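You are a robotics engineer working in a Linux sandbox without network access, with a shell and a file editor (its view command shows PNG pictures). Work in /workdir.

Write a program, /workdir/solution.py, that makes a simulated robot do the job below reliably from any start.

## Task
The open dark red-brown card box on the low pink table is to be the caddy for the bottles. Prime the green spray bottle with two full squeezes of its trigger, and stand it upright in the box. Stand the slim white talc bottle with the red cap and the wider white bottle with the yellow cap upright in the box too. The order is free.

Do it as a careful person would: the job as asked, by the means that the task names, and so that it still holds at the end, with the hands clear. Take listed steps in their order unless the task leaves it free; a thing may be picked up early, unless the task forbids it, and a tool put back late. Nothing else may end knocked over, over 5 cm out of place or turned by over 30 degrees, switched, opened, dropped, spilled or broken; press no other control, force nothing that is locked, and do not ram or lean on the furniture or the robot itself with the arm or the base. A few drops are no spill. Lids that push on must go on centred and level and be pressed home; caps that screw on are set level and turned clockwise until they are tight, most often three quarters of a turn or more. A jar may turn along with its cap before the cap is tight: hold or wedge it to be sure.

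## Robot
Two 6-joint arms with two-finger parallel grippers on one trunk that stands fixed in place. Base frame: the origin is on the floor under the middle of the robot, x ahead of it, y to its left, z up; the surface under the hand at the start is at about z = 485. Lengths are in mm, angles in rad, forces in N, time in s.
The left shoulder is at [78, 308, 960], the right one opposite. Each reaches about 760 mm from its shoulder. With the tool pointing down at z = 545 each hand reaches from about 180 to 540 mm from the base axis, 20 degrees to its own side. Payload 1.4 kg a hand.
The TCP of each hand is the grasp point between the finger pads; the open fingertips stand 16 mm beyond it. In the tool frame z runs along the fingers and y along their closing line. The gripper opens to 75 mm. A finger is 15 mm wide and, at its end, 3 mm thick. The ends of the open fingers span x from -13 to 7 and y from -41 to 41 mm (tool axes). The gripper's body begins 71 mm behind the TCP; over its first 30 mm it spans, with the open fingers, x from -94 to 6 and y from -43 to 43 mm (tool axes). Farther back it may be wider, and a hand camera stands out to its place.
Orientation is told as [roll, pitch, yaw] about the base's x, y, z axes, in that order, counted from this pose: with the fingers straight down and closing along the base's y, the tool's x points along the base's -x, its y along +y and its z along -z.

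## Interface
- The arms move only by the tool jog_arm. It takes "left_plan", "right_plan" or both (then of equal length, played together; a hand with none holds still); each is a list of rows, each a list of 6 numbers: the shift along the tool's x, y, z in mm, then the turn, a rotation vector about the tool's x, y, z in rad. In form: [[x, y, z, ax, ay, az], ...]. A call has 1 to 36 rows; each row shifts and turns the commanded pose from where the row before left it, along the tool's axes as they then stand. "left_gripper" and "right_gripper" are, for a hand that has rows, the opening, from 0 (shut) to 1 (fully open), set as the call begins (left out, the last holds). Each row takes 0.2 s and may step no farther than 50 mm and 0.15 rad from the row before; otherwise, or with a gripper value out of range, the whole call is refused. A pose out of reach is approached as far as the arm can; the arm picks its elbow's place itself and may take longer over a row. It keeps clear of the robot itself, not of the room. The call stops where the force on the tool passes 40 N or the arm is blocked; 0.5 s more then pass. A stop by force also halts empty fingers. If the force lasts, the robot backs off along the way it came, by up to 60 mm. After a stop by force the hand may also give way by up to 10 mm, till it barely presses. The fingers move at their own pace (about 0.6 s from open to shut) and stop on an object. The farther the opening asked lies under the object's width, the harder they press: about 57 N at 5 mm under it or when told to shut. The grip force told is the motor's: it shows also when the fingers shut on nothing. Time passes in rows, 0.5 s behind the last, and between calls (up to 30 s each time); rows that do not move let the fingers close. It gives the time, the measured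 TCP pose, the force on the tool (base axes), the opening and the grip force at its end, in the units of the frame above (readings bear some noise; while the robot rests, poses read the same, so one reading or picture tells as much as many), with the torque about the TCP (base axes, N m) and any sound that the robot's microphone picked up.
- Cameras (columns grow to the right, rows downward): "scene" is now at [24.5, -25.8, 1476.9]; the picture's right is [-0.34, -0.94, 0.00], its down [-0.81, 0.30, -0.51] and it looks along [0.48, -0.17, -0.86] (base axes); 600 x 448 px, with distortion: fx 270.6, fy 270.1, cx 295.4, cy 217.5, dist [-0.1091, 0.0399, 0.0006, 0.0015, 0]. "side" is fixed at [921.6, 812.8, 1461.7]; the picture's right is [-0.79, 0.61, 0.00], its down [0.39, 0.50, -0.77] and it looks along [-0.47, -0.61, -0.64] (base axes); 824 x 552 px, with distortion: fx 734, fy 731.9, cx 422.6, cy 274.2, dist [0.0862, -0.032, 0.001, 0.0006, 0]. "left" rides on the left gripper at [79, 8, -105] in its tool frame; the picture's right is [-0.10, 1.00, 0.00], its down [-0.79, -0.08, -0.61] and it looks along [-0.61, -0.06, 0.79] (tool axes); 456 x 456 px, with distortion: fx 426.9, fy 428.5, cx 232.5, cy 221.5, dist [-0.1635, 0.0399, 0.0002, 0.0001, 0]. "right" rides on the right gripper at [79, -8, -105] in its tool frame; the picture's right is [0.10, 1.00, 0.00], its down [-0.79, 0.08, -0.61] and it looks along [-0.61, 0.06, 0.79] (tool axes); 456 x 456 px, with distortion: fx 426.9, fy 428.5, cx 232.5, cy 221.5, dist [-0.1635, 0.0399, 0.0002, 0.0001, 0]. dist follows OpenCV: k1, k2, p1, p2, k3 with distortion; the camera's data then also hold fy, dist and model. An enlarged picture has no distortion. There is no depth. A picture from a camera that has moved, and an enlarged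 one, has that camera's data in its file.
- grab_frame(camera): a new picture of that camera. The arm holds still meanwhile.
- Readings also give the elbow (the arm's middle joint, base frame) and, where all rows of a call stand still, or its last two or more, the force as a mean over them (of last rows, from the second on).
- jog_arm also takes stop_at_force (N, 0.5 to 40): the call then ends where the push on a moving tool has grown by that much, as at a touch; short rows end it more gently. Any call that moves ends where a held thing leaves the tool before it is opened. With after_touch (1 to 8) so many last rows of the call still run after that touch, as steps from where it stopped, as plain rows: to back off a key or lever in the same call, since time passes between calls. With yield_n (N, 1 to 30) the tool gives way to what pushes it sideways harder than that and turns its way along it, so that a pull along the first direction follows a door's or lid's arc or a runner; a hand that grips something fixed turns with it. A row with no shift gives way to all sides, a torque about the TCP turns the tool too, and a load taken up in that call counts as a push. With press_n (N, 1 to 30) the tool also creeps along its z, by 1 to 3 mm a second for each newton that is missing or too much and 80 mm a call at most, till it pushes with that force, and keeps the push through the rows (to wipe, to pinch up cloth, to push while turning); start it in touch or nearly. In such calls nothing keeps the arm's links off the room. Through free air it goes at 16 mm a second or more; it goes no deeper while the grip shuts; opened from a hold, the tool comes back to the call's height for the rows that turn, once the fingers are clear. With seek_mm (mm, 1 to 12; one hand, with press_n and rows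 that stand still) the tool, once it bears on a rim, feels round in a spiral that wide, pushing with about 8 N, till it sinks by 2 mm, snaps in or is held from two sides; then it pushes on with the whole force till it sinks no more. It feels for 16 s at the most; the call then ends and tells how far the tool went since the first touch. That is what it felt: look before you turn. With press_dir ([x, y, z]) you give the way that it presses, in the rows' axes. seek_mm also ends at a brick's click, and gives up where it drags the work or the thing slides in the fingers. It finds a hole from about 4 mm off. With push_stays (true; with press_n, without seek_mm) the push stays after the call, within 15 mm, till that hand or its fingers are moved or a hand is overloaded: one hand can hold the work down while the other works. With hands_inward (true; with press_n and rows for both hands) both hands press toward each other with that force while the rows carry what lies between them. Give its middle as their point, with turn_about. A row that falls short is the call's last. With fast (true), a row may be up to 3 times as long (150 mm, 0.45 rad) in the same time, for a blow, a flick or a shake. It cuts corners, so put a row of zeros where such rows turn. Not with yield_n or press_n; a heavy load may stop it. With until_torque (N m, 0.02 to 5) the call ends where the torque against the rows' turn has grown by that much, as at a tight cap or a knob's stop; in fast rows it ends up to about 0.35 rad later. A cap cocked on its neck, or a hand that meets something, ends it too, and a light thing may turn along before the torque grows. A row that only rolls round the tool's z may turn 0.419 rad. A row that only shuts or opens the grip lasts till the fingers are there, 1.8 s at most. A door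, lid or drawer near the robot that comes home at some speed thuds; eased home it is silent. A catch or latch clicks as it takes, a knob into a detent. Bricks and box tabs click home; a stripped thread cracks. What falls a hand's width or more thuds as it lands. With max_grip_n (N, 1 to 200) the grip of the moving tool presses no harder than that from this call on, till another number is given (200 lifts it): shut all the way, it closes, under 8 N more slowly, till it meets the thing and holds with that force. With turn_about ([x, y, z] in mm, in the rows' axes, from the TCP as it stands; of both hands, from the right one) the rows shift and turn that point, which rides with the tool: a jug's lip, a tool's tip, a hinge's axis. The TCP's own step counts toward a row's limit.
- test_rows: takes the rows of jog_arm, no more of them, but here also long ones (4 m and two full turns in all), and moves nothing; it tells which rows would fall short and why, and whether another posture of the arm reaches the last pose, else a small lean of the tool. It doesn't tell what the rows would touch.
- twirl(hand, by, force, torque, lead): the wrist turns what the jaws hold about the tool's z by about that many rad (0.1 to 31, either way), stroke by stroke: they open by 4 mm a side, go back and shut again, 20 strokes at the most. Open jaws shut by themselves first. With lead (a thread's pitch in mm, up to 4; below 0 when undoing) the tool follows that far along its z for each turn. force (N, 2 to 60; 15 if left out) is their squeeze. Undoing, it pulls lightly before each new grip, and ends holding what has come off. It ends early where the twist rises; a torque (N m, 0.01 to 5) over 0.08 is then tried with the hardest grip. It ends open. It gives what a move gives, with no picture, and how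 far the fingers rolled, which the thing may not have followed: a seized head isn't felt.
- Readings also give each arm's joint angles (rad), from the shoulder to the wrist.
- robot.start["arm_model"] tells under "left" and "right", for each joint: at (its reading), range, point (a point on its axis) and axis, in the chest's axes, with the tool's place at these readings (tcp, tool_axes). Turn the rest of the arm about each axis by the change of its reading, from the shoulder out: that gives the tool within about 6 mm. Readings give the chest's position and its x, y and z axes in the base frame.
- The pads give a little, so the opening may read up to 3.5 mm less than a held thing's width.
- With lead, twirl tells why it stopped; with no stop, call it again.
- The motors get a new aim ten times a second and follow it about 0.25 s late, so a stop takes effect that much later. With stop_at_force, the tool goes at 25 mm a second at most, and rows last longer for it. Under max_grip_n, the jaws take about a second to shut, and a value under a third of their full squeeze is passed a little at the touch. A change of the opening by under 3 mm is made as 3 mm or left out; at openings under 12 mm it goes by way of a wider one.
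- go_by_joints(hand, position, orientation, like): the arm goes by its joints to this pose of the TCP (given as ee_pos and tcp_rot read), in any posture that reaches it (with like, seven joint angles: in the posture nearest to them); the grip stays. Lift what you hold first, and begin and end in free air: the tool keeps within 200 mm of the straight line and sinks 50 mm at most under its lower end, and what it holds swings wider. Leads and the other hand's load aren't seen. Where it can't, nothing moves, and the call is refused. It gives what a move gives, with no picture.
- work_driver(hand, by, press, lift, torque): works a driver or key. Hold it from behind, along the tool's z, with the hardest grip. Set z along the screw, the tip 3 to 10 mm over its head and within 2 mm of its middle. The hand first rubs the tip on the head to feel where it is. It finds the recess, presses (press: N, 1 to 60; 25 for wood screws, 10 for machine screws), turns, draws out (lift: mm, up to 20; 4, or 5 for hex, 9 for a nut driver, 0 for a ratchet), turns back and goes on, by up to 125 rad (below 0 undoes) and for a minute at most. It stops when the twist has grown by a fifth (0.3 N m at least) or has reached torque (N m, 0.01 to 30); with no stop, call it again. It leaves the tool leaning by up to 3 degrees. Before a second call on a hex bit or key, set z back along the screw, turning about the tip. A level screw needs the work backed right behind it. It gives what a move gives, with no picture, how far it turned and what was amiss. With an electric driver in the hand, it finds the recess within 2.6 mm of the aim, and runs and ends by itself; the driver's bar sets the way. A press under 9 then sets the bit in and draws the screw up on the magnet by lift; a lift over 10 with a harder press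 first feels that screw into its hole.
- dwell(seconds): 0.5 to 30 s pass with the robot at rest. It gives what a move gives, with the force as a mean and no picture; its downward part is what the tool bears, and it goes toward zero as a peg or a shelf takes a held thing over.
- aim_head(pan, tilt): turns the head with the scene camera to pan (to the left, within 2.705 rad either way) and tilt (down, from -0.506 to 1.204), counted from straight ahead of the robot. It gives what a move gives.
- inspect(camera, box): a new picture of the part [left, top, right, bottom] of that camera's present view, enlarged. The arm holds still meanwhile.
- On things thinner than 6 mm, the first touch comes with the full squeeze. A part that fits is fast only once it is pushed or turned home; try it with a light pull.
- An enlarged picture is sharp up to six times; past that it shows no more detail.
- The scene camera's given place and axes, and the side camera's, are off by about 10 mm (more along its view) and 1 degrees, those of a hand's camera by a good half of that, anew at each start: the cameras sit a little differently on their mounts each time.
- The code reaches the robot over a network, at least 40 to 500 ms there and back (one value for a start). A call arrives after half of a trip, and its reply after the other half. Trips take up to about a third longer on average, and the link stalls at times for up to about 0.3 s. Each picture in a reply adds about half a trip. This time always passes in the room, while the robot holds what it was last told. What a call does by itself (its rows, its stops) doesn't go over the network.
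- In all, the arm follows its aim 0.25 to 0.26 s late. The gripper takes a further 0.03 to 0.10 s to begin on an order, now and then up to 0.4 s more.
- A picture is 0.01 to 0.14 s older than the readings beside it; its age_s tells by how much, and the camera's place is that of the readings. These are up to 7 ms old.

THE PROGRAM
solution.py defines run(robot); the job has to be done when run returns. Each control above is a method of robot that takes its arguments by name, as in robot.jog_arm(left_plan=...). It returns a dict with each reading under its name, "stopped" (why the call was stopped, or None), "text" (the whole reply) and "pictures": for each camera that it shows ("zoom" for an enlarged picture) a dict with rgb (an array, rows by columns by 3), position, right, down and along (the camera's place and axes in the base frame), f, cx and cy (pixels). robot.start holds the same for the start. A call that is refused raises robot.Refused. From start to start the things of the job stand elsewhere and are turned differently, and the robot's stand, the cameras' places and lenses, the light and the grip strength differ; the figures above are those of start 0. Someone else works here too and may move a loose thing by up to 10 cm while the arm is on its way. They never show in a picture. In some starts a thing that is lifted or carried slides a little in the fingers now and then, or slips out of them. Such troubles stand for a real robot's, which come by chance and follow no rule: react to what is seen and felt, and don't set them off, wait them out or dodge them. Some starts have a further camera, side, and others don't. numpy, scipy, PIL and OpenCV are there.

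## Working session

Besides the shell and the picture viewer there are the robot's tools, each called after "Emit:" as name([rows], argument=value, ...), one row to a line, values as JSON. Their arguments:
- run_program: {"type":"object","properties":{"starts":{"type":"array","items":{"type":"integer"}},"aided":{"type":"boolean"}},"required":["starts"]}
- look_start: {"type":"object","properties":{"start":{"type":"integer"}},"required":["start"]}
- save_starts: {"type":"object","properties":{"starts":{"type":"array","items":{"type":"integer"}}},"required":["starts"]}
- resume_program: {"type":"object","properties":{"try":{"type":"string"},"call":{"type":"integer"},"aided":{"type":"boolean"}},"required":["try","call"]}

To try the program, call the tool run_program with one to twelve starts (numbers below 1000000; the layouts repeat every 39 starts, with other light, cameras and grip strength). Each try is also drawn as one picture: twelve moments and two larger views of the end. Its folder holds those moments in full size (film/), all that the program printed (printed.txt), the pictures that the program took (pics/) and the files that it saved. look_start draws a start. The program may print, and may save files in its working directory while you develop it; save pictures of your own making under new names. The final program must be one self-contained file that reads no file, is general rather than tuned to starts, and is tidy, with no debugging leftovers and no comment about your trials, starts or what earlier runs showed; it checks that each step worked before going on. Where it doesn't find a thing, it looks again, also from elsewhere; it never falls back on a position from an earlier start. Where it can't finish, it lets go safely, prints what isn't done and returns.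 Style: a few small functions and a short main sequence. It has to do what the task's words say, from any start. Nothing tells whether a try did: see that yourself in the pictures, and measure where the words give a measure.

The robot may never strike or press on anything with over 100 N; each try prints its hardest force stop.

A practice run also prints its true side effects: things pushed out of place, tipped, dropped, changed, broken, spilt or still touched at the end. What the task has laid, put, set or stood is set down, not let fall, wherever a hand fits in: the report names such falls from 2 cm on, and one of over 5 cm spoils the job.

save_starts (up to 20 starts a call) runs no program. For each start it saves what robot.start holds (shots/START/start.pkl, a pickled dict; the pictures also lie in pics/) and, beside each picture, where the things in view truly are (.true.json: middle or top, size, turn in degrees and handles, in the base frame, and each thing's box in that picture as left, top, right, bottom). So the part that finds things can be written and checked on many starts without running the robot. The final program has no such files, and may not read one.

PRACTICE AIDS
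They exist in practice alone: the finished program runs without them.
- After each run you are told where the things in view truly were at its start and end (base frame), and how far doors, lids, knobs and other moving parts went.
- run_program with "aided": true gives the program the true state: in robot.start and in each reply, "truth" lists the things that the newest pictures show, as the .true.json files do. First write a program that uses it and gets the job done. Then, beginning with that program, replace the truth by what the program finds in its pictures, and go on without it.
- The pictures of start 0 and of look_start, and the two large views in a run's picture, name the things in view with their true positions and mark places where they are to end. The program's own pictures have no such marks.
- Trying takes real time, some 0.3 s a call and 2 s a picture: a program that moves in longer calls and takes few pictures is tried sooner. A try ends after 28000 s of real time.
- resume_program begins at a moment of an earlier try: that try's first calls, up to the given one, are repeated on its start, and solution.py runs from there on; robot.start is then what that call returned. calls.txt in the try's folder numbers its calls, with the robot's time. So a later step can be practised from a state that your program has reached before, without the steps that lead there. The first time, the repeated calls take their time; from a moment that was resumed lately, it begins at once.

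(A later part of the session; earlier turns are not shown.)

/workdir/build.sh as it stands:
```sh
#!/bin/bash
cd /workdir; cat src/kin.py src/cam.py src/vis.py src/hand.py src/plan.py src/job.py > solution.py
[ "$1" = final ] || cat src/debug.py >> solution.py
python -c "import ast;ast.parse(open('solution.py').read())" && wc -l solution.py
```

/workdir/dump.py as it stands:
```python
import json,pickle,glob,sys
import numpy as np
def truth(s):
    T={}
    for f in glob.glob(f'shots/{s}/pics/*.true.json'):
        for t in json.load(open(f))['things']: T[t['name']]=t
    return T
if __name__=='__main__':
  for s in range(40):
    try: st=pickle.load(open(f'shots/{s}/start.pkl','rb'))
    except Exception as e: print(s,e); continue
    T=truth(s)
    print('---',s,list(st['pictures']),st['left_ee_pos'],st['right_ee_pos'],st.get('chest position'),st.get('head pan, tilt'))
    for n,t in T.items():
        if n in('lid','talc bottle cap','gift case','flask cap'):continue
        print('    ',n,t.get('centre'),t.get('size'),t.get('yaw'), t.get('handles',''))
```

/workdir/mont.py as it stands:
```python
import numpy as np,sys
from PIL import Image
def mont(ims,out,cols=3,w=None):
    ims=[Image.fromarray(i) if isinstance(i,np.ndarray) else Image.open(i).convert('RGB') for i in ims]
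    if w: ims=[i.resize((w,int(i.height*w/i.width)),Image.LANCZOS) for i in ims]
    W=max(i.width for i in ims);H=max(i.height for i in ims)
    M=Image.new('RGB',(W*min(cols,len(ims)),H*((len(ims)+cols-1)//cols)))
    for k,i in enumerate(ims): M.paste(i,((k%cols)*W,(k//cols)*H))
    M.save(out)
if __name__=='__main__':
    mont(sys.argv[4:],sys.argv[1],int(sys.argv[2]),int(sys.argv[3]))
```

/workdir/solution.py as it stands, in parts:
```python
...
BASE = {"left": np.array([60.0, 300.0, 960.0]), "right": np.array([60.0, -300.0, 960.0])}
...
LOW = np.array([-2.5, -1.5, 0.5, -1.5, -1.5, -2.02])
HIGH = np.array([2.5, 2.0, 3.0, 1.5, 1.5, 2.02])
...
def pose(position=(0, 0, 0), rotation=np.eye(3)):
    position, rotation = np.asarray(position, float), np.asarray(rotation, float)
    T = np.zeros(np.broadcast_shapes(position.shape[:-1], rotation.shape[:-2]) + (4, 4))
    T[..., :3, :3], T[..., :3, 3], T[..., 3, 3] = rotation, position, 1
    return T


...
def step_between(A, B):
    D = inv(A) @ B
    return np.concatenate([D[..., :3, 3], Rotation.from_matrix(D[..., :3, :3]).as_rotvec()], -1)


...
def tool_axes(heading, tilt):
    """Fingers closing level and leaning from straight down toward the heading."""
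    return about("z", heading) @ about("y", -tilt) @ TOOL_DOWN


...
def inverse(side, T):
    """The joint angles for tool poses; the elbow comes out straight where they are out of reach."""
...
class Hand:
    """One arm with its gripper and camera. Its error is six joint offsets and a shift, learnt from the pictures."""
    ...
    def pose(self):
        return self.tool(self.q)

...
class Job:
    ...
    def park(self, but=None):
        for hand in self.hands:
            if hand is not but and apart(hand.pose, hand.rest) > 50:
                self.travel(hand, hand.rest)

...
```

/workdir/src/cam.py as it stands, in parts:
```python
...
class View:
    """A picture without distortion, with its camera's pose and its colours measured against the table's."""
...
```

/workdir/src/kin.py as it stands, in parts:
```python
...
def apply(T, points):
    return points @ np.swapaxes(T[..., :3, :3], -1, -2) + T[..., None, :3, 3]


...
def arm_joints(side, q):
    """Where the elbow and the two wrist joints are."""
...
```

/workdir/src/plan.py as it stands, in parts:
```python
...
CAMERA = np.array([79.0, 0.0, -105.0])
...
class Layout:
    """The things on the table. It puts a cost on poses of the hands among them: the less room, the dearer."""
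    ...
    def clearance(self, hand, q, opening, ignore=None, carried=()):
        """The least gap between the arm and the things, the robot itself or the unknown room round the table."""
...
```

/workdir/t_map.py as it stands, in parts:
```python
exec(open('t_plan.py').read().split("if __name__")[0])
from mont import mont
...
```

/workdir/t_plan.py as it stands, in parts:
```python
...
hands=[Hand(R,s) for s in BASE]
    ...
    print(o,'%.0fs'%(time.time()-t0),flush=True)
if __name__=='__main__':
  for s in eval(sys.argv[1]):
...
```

View /workdir/pics/z.png

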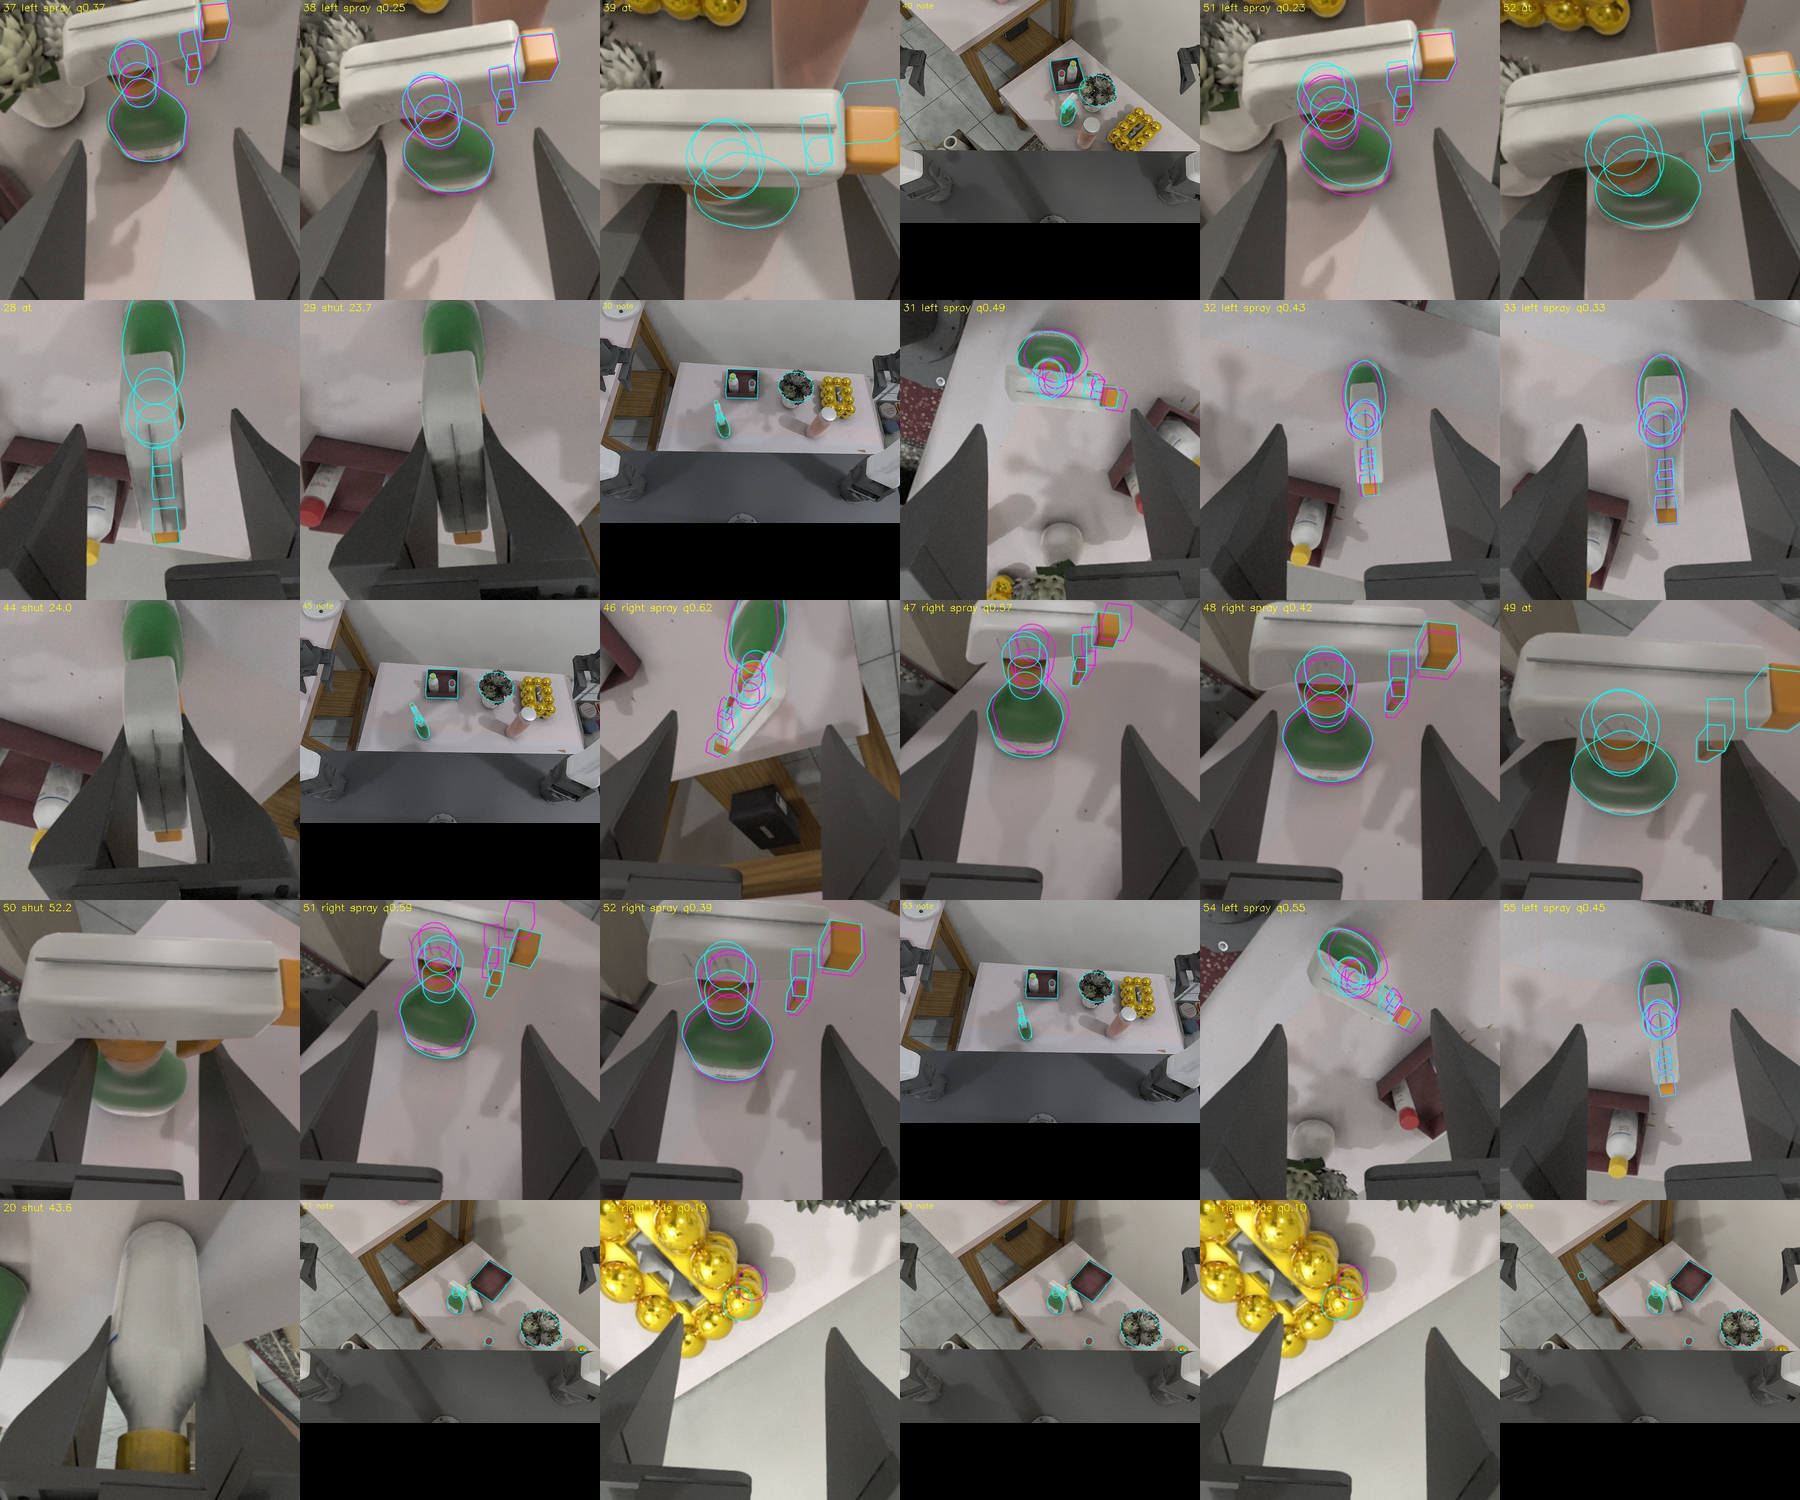

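```bash
cd /workdir; for s in 1 6; do grep -A14 "STOPPED" runs/011_start$s/log.txt | grep -v "sight\|note\|STEP" | cut -c1-150|head -30; done; grep -c "robot's body" runs/011*/log.txt; grep -h TEXT runs/011*/log.txt | grep -v "robot's body" | cut -c1-200 | head; ls runs/011_start6 runs/011_start6/film | grep -v "^[vsn][0-9]"
```

```text
 162   234 STOPPED t: 234.2
left_ee_pos: [358.5, 97.4, 747.1]
left_tcp_rot: [0.007, -0.014, 0.314]
left_wrist_force: [0.9, 0.1, -0.2]
left_wrist_torque: [-0.03, 0.01, 0.02]
left_finger_gap: 0.0
left_gripper_force: 39.3
left_joint angles: [0.513, 0.744, 0.0, 1.789, 0.606, 1.587, 0.827]
left_elbow: [233.2, 202.1, 1154.0]
right_ee_pos: [328.7, -439.6, 920.0]
right_tcp_rot: [0.002, -0.037, -0.067]
right_wrist_force: [-0
 162   234 TROUBLE the left arm was stopped: stopped in row 7 (left hand): the held thing left the tool; the commanded pose is now the measured one
--
 245   346 STOPPED t: 345.9
left_ee_pos: [352.9, 93.4, 757.2]
left_tcp_rot: [0.019, -0.049, 0.529]
left_wrist_force: [-0.2, -0.3, 0.2]
left_wrist_torque: [0.0, 0.0, 0.0]
left_finger_gap: 0.0
left_gripper_force: 39.0
left_joint angles: [0.531, 0.682, 0.0, 1.845, 0.607, 1.621, 1.061]
left_elbow: [220.8, 206.0, 1165.0]
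right_ee_pos: [328.7, -439.7, 920.1]
right_tcp_rot: [0.002, -0.037, -0.067]
right_wrist_force: [0.0, 
 245   346 TROUBLE the left arm was stopped: stopped in row 8 (left hand): the held thing left the tool; the commanded pose is now the measured one
 107   183 STOPPED t: 183.0
left_ee_pos: [323.4, 420.1, 921.7]
left_tcp_rot: [0.012, -0.072, 0.045]
left_wrist_force: [-0.3, 0.5, -0.8]
left_wrist_torque: [0.07, -0.02, 0.08]
left_finger_gap: 75.1
left_gripper_force: 0.1
left_joint angles: [-0.386, 0.18, 0.0, 1.85, 1.04, 1.559, -0.339]
left_elbow: [122.1, 325.1, 1219.9]
right_ee_pos: [434.1, -163.3, 765.8]
right_tcp_rot: [0.056, -0.255, 0.368]
right_wrist_force: [-0
 107   183 TROUBLE the right arm was stopped: stopped in row 16 (right hand): the held thing left the tool; the commanded pose is now the measured one
runs/011_start1/log.txt:109
runs/011_start12/log.txt:0
runs/011_start22/log.txt:76
runs/011_start4/log.txt:89
runs/011_start6/log.txt:15
runs/011_start7/log.txt:0
 405   656 TEXT ['heard: thud, thud']
runs/011_start6:
calls.txt
film
film.png
log.txt
pics
printed.txt
solution.py

runs/011_start6/film:
00_0s.png
01_32s.png
02_74s.png
03_101s.png
04_126s.png
05_157s.png
06_219s.png
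07_310s.png
08_391s.png
09_488s.png
10_672s.png
11_779s.png
```

View /workdir/runs/011_start6/film.png

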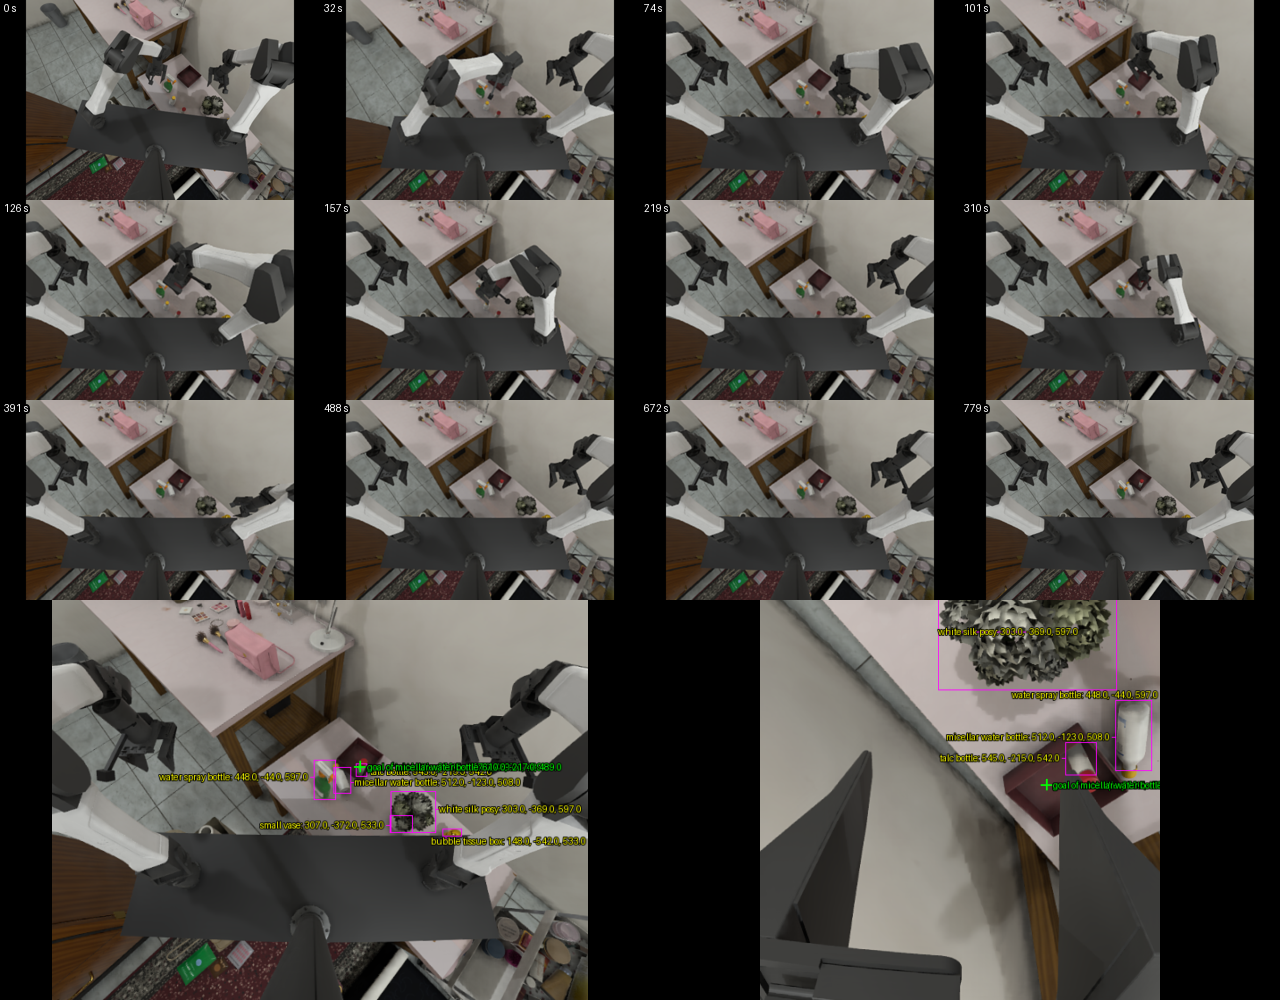

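```bash
cd /workdir; cat > src/exp.py <<'E'

def run(robot):
    rng=np.random.default_rng(0);out=[]
    hs=[Hand(robot,s) for s in BASE];j=Job(robot);j.park();h=j.hands[0]
    while len(out)<900:
        p=[rng.uniform(200,650),rng.uniform(-250,430),rng.uniform(540,900)]
        T=pose(p,tool_axes(rng.uniform(-np.pi,np.pi),np.radians(rng.uniform(-75,90))))
        q=inverse('left',T)
        if (q<LOW+.03).any() or (q>HIGH-.03).any(): continue
        r=robot.test_rows(left_plan=[step_between(h.reading,T).tolist()])
        out.append((T,q,r['text']))
        if len(out)<4: print(r)
    pickle.dump((h.reading,out),open('tr.pkl','wb'))
E
./build.sh; cat src/exp.py >> solution.py
```

```text
1034 solution.py
```

Emit:
run_program(starts=[0], aided=true)

```text
start 0: the program ran to its end; ended at 246 s after 905 calls; force stops 0; side effects: none; picture: runs/012_start0/film.png
truly, at the start (base frame, mm): water spray bottle trigger middle [376.0, 79.0, 665.0], turned to -0.0 degrees (shut 0.0, open 20.0); water spray bottle middle [407.0, 76.0, 597.0], turned -5.0 degrees; gift case top [483.0, -221.0, 489.0], turned -174.0 degrees; talc bottle middle [264.0, -60.0, 538.0], turned 51.0 degrees; micellar water bottle middle [339.0, -115.0, 551.0], turned 30.0 degrees; white silk posy middle [281.0, -320.0, 597.0], turned 45.0 degrees; lid middle [339.0, -115.0, 612.0], turned 30.0 degrees; flask cap middle [93.0, -272.0, 703.0], turned 45.0 degrees; small vase middle [285.0, -323.0, 533.0], turned 45.0 degrees; talc bottle cap middle [264.0, -60.0, 585.0], turned 51.0 degrees; vacuum flask middle [93.0, -272.0, 596.0], turned 45.0 degrees; keepsake box middle [483.0, -221.0, 510.0], turned -174.0 degrees; bubble tissue box middle [126.0, -493.0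, 533.0], turned 42.0 degrees
truly, at the end (base frame, mm): water spray bottle trigger middle [376.0, 79.0, 665.0], turned to -0.0 degrees (shut 0.0, open 20.0); water spray bottle middle [407.0, 76.0, 597.0], turned -5.0 degrees; gift case top [483.0, -221.0, 489.0], turned -174.0 degrees; talc bottle middle [264.0, -60.0, 538.0], turned 51.0 degrees; micellar water bottle middle [339.0, -115.0, 551.0], turned 30.0 degrees; white silk posy middle [281.0, -320.0, 597.0], turned 45.0 degrees; flask cap middle [93.0, -272.0, 703.0], turned 45.0 degrees; small vase middle [285.0, -323.0, 533.0], turned 45.0 degrees; lid middle [339.0, -115.0, 612.0], turned 30.0 degrees; vacuum flask middle [93.0, -272.0, 596.0], turned 45.0 degrees; bubble tissue box middle [126.0, -493.0, 533.0], turned 42.0 degrees
truly, parts that move: water spray bottle trigger turns from 0 (shut) to 20 (open) degrees: -0 at the start, -0 to -0 on the way, -0 at the end
3.0, 214.0], 'yaw': 45.0, 'tilt': 0, 'foot_top_z': [490.0, 705.0]}, {'name': 'flask cap', 'centre': [93.0, -272.0, 703.0], 'size': [61.0, 61.0, 32.0], 'yaw': 45.0, 'tilt': 0, 'foot_top_z': [687.0, 719.0]}, {'name': 'small vase', 'centre': [285.0, -323.0, 533.0], 'size': [88.0, 86.0, 96.0], 'yaw': 45.0, 'tilt': 0, 'foot_top_z': [485.0, 581.0]}, {'name': 'lid', 'centre': [339.0, -115.0, 612.0], 'size': [28.0, 28.0, 18.0], 'yaw': 30.0, 'tilt': 0, 'foot_top_z': [603.0, 621.0]}, {'name': 'vacuum flask', 'centre': [93.0, -272.0, 596.0], 'size': [66.0, 66.0, 222.0], 'yaw': 45.0, 'tilt': 0, 'foot_top_z': [485.0, 707.0]}, {'name': 'bubble tissue box', 'centre': [126.0, -493.0, 533.0], 'size': [139.0, 201.0, 96.0], 'yaw': 42.0, 'tilt': 0, 'foot_top_z': [485.0, 581.0]}], 'pictures': {}}
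{'stopped': None, 'text': 'every row is in reach', 'every row is in reach': '', 'truth': [{'name': 'water spray bottle trigger', 'centre': [376.0, 79.0, 665.0], 'handles': [[369.0, 80.0, 660.0]], 'moves': 'turns', 'axis': [-0.09, -1.0, 0.0], 'pivot': [380.0, 79.0, 688.0], 'now': -0.0, 'shut_open': [0.0, 20.0]}, {'name': 'water spray bottle', 'centre': [407.0, 76.0, 597.0], 'size': [99.0, 52.0, 225.0], 'yaw': -5.0, 'tilt': 0, 'foot_top_z': [485.0, 710.0]}, {'name': 'gift case', 'top': [483.0, -221.0, 489.0], 'size': [144.0, 159.0], 'yaw': -174.0}, {'name': 'talc bottle', 'centre': [264.0, -60.0, 538.0], 'size': [30.0, 30.0, 106.0], 'yaw': 51.0, 'tilt': 0, 'foot_top_z': [485.0, 591.0]}, {'name': 'micellar water bottle', 'centre': [339.0, -115.0, 551.0], 'size': [48.0, 48.0, 133.0], 'yaw': 30.0, 'tilt': 0, 'foot_top_z': [485.0, 618.0]}, {'name': 'white silk posy', 'centre': [281.0, -320.0, 597.0], 'size': [161.0, 163.0, 214.0], 'yaw': 45.0, 'tilt': 0, 'foot_top_z': [490.0, 705.0]}, {'name': 'flask cap', 'centre': [93.0, -272.0, 703.0], 'size': [61.0, 61.0, 32.0], 'yaw': 45.0, 'tilt': 0, 'foot_top_z': [687.0, 719.0]}, {'name': 'small vase', 'centre': [285.0, -323.0, 533.0], 'size': [88.0, 86.0, 96.0], 'yaw': 45.0, 'tilt': 0, 'foot_top_z': [485.0, 581.0]}, {'name': 'lid', 'centre': [339.0, -115.0, 612.0], 'size': [28.0, 28.0, 18.0], 'yaw': 30.0, 'tilt': 0, 'foot_top_z': [603.0, 621.0]}, {'name': 'vacuum flask', 'centre': [93.0, -272.0, 596.0], 'size': [66.0, 66.0, 222.0], 'yaw': 45.0, 'tilt': 0, 'foot_top_z': [485.0, 707.0]}, {'name': 'bubble tissue box', 'centre': [126.0, -493.0, 533.0], 'size': [139.0, 201.0, 96.0], 'yaw': 42.0, 'tilt': 0, 'foot_top_z': [485.0, 581.0]}], 'pictures': {}}
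```

```bash
cd /workdir; cat > t_x.py <<'E'
exec(open('t_plan.py').read().split("if __name__")[0])
import collections,re
np.set_printoptions(precision=2)
R,out=pickle.load(open('runs/012_start0/tr.pkl','rb'))
c=collections.Counter(re.sub(r'[-\d.]+','#',t)[:130] for _,_,t in out)
for k,v in c.most_common(8): print(v,k)
import matplotlib; matplotlib.use('Agg'); import matplotlib.pyplot as plt
Q=np.array([q for _,q,_ in out]);bad=np.array(['body' in t for _,_,t in out]);ok=np.array(['every row' in t for _,_,t in out])
J=arm_joints('left',Q);P=np.array([T[:3,3] for T,_,_ in out])
f,ax=plt.subplots(2,3,figsize=(15,9))
w=J[2];r=np.hypot(*(w-BASE['left'])[:,:2].T);w1=J[1];r1=np.hypot(*(w1-BASE['left'])[:,:2].T)
for a,(x,y,t) in zip(ax.ravel(),[(Q[:,3],Q[:,5],'q3 q5'),(Q[:,4],Q[:,5],'q4 q5'),(Q[:,1],Q[:,2],'q1 q2'),(w[:,0],w[:,2],'wrist x z'),(Q[:,3],Q[:,4],'q3 q4'),(Q[:,0],Q[:,1],'q0 q1')]):
    a.scatter(x,y,c=np.where(bad,'r',np.where(ok,'g','b')),s=8);a.set_title(t)
plt.tight_layout();plt.savefig('pics/z.png',dpi=90)
for r,k in (('011_start6',14),('011_start22',37)):
    pic=pickle.load(open('runs/%s/s%d.pkl'%(r,k),'rb'))[0]
    for h in hands: print(r,h.side,inverse(h.side,View(pic).pose@inv(h.camera)))
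E
python t_x.py
```

```text
798 every row is in reach
88 left hand would fall short: row # (row #: the arm would meet the robot's body; short by # mm and # rad; no clear posture reaches t
11 left hand would fall short: row # (row #: the arm would meet the robot's body; short by # mm and # rad; another posture of the arm
2 left hand would fall short: row # (row #: joint # at its end (# is at the shoulder); short by # mm and # rad; another posture of t
1 left hand would fall short: row # (row #: joint # at its end (# is at the shoulder); short by # mm and # rad; no clear posture reaTraceback (most recent call last):
  File "/workdir/t_x.py", line 7, in <module>
    import matplotlib; matplotlib.use('Agg'); import matplotlib.pyplot as plt
    ^^^^^^^^^^^^^^^^^
ModuleNotFoundError: No module named 'matplotlib'
```

View /workdir/pics/z.png

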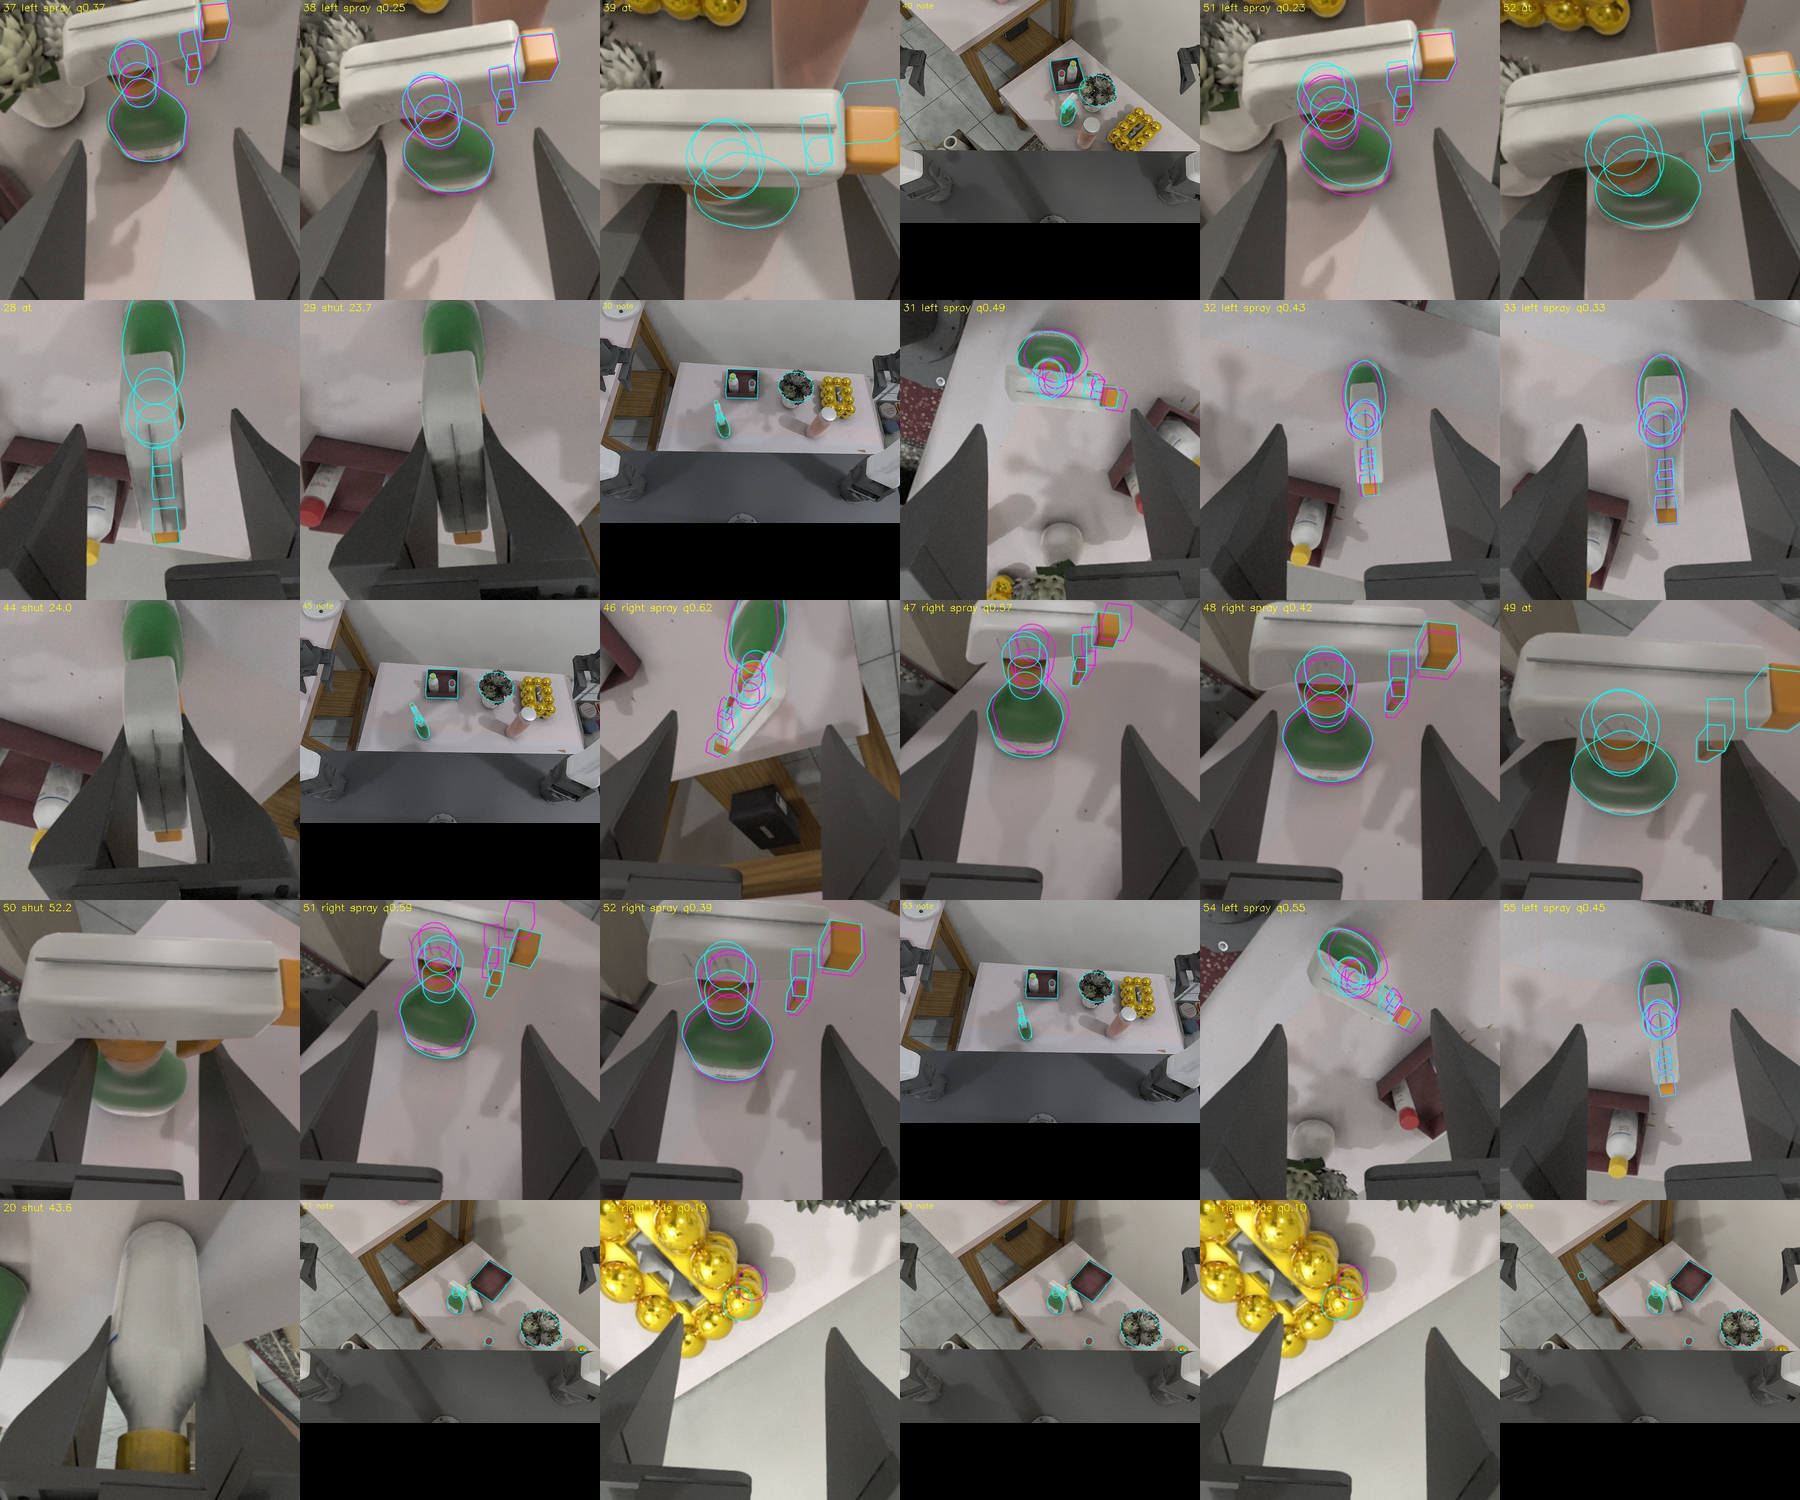

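```bash
cd /workdir; cat > t_x.py <<'E'
exec(open('t_plan.py').read().split("if __name__")[0])
from mont import mont
np.set_printoptions(precision=2)
R,out=pickle.load(open('runs/012_start0/tr.pkl','rb'))
Q=np.array([q for _,q,_ in out]);bad=np.array(['body' in t for _,_,t in out]);TT=np.array([T for T,_,_ in out])
h=hands[0]
P=Layout(hands,{},[(0,0),(2000,2000),(2000,-2000)])
cl=P.clearance(h,Q,75)
print('bad with clearance>10:',(bad&(cl>10)).sum(),'bad',bad.sum(),'good with cl<10',(~bad&(cl<10)).sum())
m=cl>10
def sc(x,y,t):
    im=np.full((400,400,3),255,np.uint8)
    for a,b,c in zip((x[m]-x.min())/np.ptp(x),(y[m]-y.min())/np.ptp(y),bad[m]): cv2.circle(im,(int(10+380*a),int(390-370*b)),3 if c else 2,(255,0,0) if c else (0,170,0),-1)
    cv2.putText(im,'%s x %.1f..%.1f y %.1f..%.1f'%(t,x.min(),x.max(),y.min(),y.max()),(5,14),0,.45,(0,0,0),1);return im
mont([sc(Q[:,3],Q[:,5],'q3 q5'),sc(Q[:,4],Q[:,5],'q4 q5'),sc(Q[:,1],Q[:,2],'q1 q2'),sc(Q[:,3],Q[:,4],'q3 q4')],'pics/z.png',4)
for r,k in (('011_start6',14),('011_start22',37)):
    pic=pickle.load(open('runs/%s/s%d.pkl'%(r,k),'rb'))[0]
    for h in hands: print(r,h.side,inverse(h.side,View(pic).pose@inv(h.camera)))
E
python t_x.py
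```

```text
bad with clearance>10: 6 bad 99 good with cl<10 76
011_start6 left [-1.02  0.47  2.01  0.2   0.23 -0.66]
011_start6 right [ 0.97  0.43  2.02  0.65 -0.52  1.45]
011_start22 left [-0.35  1.61  0.65  1.17 -0.86 -1.26]
011_start22 right [ 0.74  1.78  0.24  2.01 -0.19 -0.02]
```

View /workdir/pics/z.png

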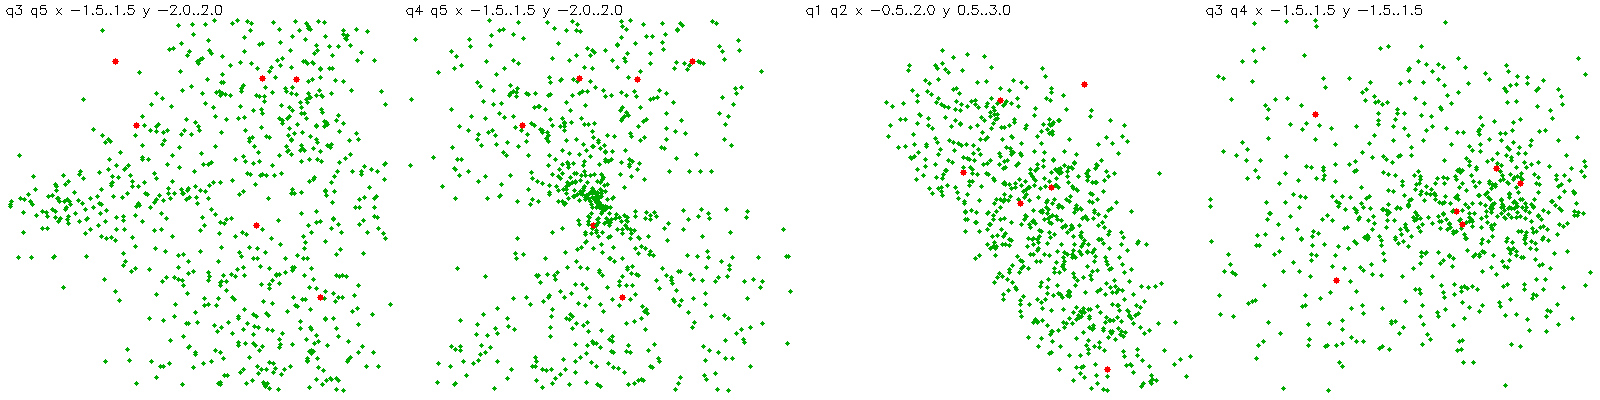

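```bash
cd /workdir; cat >> t_x.py <<'E'
np.set_printoptions(precision=1)
for i in np.where(bad&m)[0]:
    print(Q[i].round(2),TT[i,:3,3],[p.round() for p in arm_joints('left',Q[i])],'cam',apply(TT[i],CAMERA[None])[0],cl[i].round(),out[i][2][45:200])
E
python t_x.py | tail -6; sed -n 12,30p runs/011_start6/log.txt | cut -c1-170; grep -B3 -m1 -A12 TEXT runs/011_start22/log.txt | cut -c1-170;  grep -B3 -m1 -A6 TEXT runs/011_start4/log.txt | cut -c1-170
```

```text
[-0.9  0.8  2.4 -0.5 -0.6  0.8] [204.9  -0.5 687. ] [array([ 180.,  140., 1153.]), array([212.,  99., 906.]), array([231.,  73., 840.])] cam [248.7 120.8 712. ] 11.0  arm would meet the robot's body; short by 66.0 mm and 0.262 rad; no clear posture reaches the last pose from here; it does with the tool turned by [0.14, 
[-0.9  1.1  1.9  0.4 -0.1 -0.2] [204.   74.5 635.4] [array([ 210.,   97., 1086.]), array([275.,   9., 859.]), array([265.,  22., 787.])] cam [163.6 109.3 755.5] 11.0  arm would meet the robot's body; short by 98.0 mm and 0.14 rad; another posture of the arm reaches the last pose)
[-0.6  1.3  2.5 -0.7  0.7  1.6] [274.5 334.  634.4] [array([ 292.,  156., 1034.]), array([203., 211., 805.]), array([202., 212., 731.])] cam [270.1 326.6 765.5] 11.0  arm would meet the robot's body; short by 6.0 mm and 0.035 rad; no clear posture reaches the last pose from here; it does with the tool turned by [0.105, 
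[-1.1  0.5  1.9  0.7  0.3  1.4] [282.8  47.1 817. ] [array([ 126.,  166., 1190.]), array([ 214.,  -14., 1037.]), array([212.,  -9., 963.])] cam [318.3  75.3 940.4] 20.0  arm would meet the robot's body; short by 10.0 mm and 0.07 rad; no clear posture reaches the last pose from here; it does with the tool turned by [0.192, 
[-1.2  0.9  1.8  0.5 -0.2  1.4] [234.5 -53.9 699.6] [array([ 150.,   96., 1129.]), array([219., -62., 945.]), array([220., -64., 871.])] cam [311.3   1.4 790.8] 13.0  arm would meet the robot's body; short by 102.0 mm and 0.471 rad; no clear posture reaches the last pose from here; it does with the tool turned by [0.506
[-1.1  1.4  0.7  0.9  0.2 -1. ] [ 267.8 -183.1  679.2] [array([175.,  43., 996.]), array([ 275., -177.,  924.]), array([ 278., -185.,  851.])] cam [ 170.4 -168.3  766.1] 12.0  arm would meet the robot's body; short by 150.0 mm and 0.052 rad; no clear posture reaches the last pose from here; it does with the tool turned by [-0.26
  42    78 note 7 MISSING ['flask']
  48    88 note 8 MISSING ['flask']
  51    95 note 9 MISSING ['flask']
  55   101 note 10 MISSING ['flask']
  59   108 note 11 |flask [583. 373.] err [469.2 694.3]  []
  63   113  sight 12 l flask  q 0.31 m 1.1 [  5.8 -11.3  -1.1] [1.  0.8 0.2] E [0.6 0.3 0.4 3.3 0.6 2.8] [22.3 -0.1  0.6] err [476.8 684. ]
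  63   113 STEP stow wide r t30 h-68 z76
  69   124  sight 13 r wide  q 0.92 m 2.6 [-11.8   4.1  -1.5] [0.3 0.3 0.5] E [-0.1 -0.3 -0.4  0.1 -0.   1.6] [11.5  2.7  3.2] err [14.8 15.7]
  74   135 TEXT ["right hand out of reach, approached as far as the arm can: row 5 (row 5: the arm would meet the robot's body; short by 16.0 mm and 0.0 rad)"]
  75   136 TEXT ["right hand out of reach, approached as far as the arm can: row 3 (row 3: the arm would meet the robot's body; short by 5.0 mm and 0.0 rad)"]
  76   137 TEXT ["right hand out of reach, approached as far as the arm can: row 3 (row 3: the arm would meet the robot's body; short by 5.0 mm and 0.0 rad)"]
  77   138 TEXT ["right hand out of reach, approached as far as the arm can: row 2 (row 2: the arm would meet the robot's body; short by 3.0 mm and 0.0 rad)"]
  78   140 TEXT ["right hand out of reach, approached as far as the arm can: row 3 (row 3: the arm would meet the robot's body; short by 6.0 mm and 0.0 rad)"]
  79   140  sight 14 r wide UNSEEN q 0.00 m 589.1 [-70.1 -69.2 -78.5] [0. 0. 0.] E [-0.1 -0.3 -0.4  0.1 -0.   1.6] [11.5  2.7  3.2] err [14.8 15.7]
  79   140 TROUBLE the wide bottle isn't where it was
  87   151 note 15 |box [ 629. -206.] err [19.6 11. ] yaw 2 |posy [ 316. -357.] err [13. 12.] |spray [483. -20.] err [22.6 13. ] yaw 4 |talc [ 283. -159.] err [17.2 11.9]
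  87   151 STEP stow wide r t15 h52 z78
  89   157  sight 16 r wide  q 1.00 m 0.3 [ 0.6 -1.  -1.2] [0.4 0.4 0.4] E [-0.  -0.3 -0.5  0.2 -0.3  2. ] [10.8  3.9  3.7] err [15.6 15.2]
  92   162  sight 17 r wide  q 0.96 m 1.5 [-0.  -0.3  3.7] [0.8 0.1 0.4] E [-0.  -0.1 -0.8  0.7 -0.7  2.4] [9.9 5.6 1.4] err [15.1 14.9]
 190   294  grip 23.8 57.8 trig -0.0
 210   322  lower l t40 h16 z207 64/-2 50/-1 38/-4 25/-3 13/-2 12/-2 8/-2 3/-2 3/-0 2/1 xy [ 2.3 -2.3] gap 23.8
 215   329  sight 33 l spray  q 0.71 m 1.6 [ 5.6 -4.3  2.3] [-1.1  0.7 -1.4] E [ 0.2 -0.1  0.   1.4 -3.5  3.4] [20.6  5.1 -1.4] err [ 3.6 -3.7] yaw -3
 217   333 TEXT ["left hand out of reach, approached as far as the arm can: row 5 (row 5: the arm would meet the robot's body; short by 6.0 mm and 0.0 rad)"]
 218   334 TEXT ["left hand out of reach, approached as far as the arm can: row 2 (row 2: the arm would meet the robot's body; short by 7.0 mm and 0.0 rad)"]
 219   336 TEXT ["left hand out of reach, approached as far as the arm can: row 2 (row 2: the arm would meet the robot's body; short by 8.0 mm and 0.0 rad)"]
 220   337 TEXT ["left hand out of reach, approached as far as the arm can: row 2 (row 2: the arm would meet the robot's body; short by 8.0 mm and 0.0 rad)"]
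 224   343 TEXT ["left hand out of reach, approached as far as the arm can: row 1 (row 1: the arm would meet the robot's body; short by 7.0 mm and 0.0 rad)"]
 225   344 TEXT ["left hand out of reach, approached as far as the arm can: row 3 (row 3: the arm would meet the robot's body; short by 5.0 mm and 0.0 rad)"]
 226   345 TEXT ["left hand out of reach, approached as far as the arm can: row 3 (row 3: the arm would meet the robot's body; short by 5.0 mm and 0.0 rad)"]
 227   347 TEXT ["left hand out of reach, approached as far as the arm can: row 3 (row 3: the arm would meet the robot's body; short by 5.0 mm and 0.0 rad)"]
 228   348 TEXT ["left hand out of reach, approached as far as the arm can: row 2 (row 2: the arm would meet the robot's body; short by 3.0 mm and 0.0 rad)"]
 229   349 TEXT ["left hand out of reach, approached as far as the arm can: row 2 (row 2: the arm would meet the robot's body; short by 6.0 mm and 0.0 rad)"]
 230   351 TEXT ["left hand out of reach, approached as far as the arm can: row 5 (row 5: the arm would meet the robot's body; short by 3.0 mm and 0.0 rad)"]
 231   352 TEXT ["left hand out of reach, approached as far as the arm can: row 1 (row 1: the arm would meet the robot's body; short by 12.0 mm and 0.017 rad)"]
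 232   354 TEXT ["left hand out of reach, approached as far as the arm can: row 5 (row 5: the arm would meet the robot's body; short by 4.0 mm and 0.0 rad)"]
 287   546  sight 57 r talc  q 0.84 m 0.2 [-0.2  3.3 -1.1] [0.3 0.2 0.1] E [ 0.6 -0.  -0.1  2.1 -4.7  1.3] [1.  8.7 2.4] err [-2.9 -5.9]
 287   546 STEP stow talc l t40 h-37 z83
 293   563  sight 58 l talc  q 0.78 m 0.5 [-2.6  0.8 -2.2] [ 0.   0.2 -0.1] E [-0.3  0.3 -1.7  2.3  1.1  2.9] [ 3.7 -1.8  5.2] err [-3.9 -5.9]
 294   567 TEXT ["left hand out of reach, approached as far as the arm can: row 9 (row 9: the arm would meet the robot's body; short by 4.0 mm and 0.035 rad)"]
 295   568 TEXT ["left hand out of reach, approached as far as the arm can: row 2 (row 2: the arm would meet the robot's body; short by 4.0 mm and 0.035 rad)"]
 296   569 TEXT ["left hand out of reach, approached as far as the arm can: row 2 (row 2: the arm would meet the robot's body; short by 5.0 mm and 0.035 rad)"]
 297   571 TEXT ["left hand out of reach, approached as far as the arm can: row 2 (row 2: the arm would meet the robot's body; short by 4.0 mm and 0.035 rad)"]
 298   572 TEXT ["left hand out of reach, approached as far as the arm can: row 2 (row 2: the arm would meet the robot's body; short by 4.0 mm and 0.035 rad)"]
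 299   573 TEXT ["left hand out of reach, approached as far as the arm can: row 1 (row 1: the arm would meet the robot's body; short by 5.0 mm and 0.035 rad)"]
 300   574 TEXT ["left hand out of reach, approached as far as the arm can: row 2 (row 2: the arm would meet the robot's body; short by 7.0 mm and 0.017 rad)"]
```

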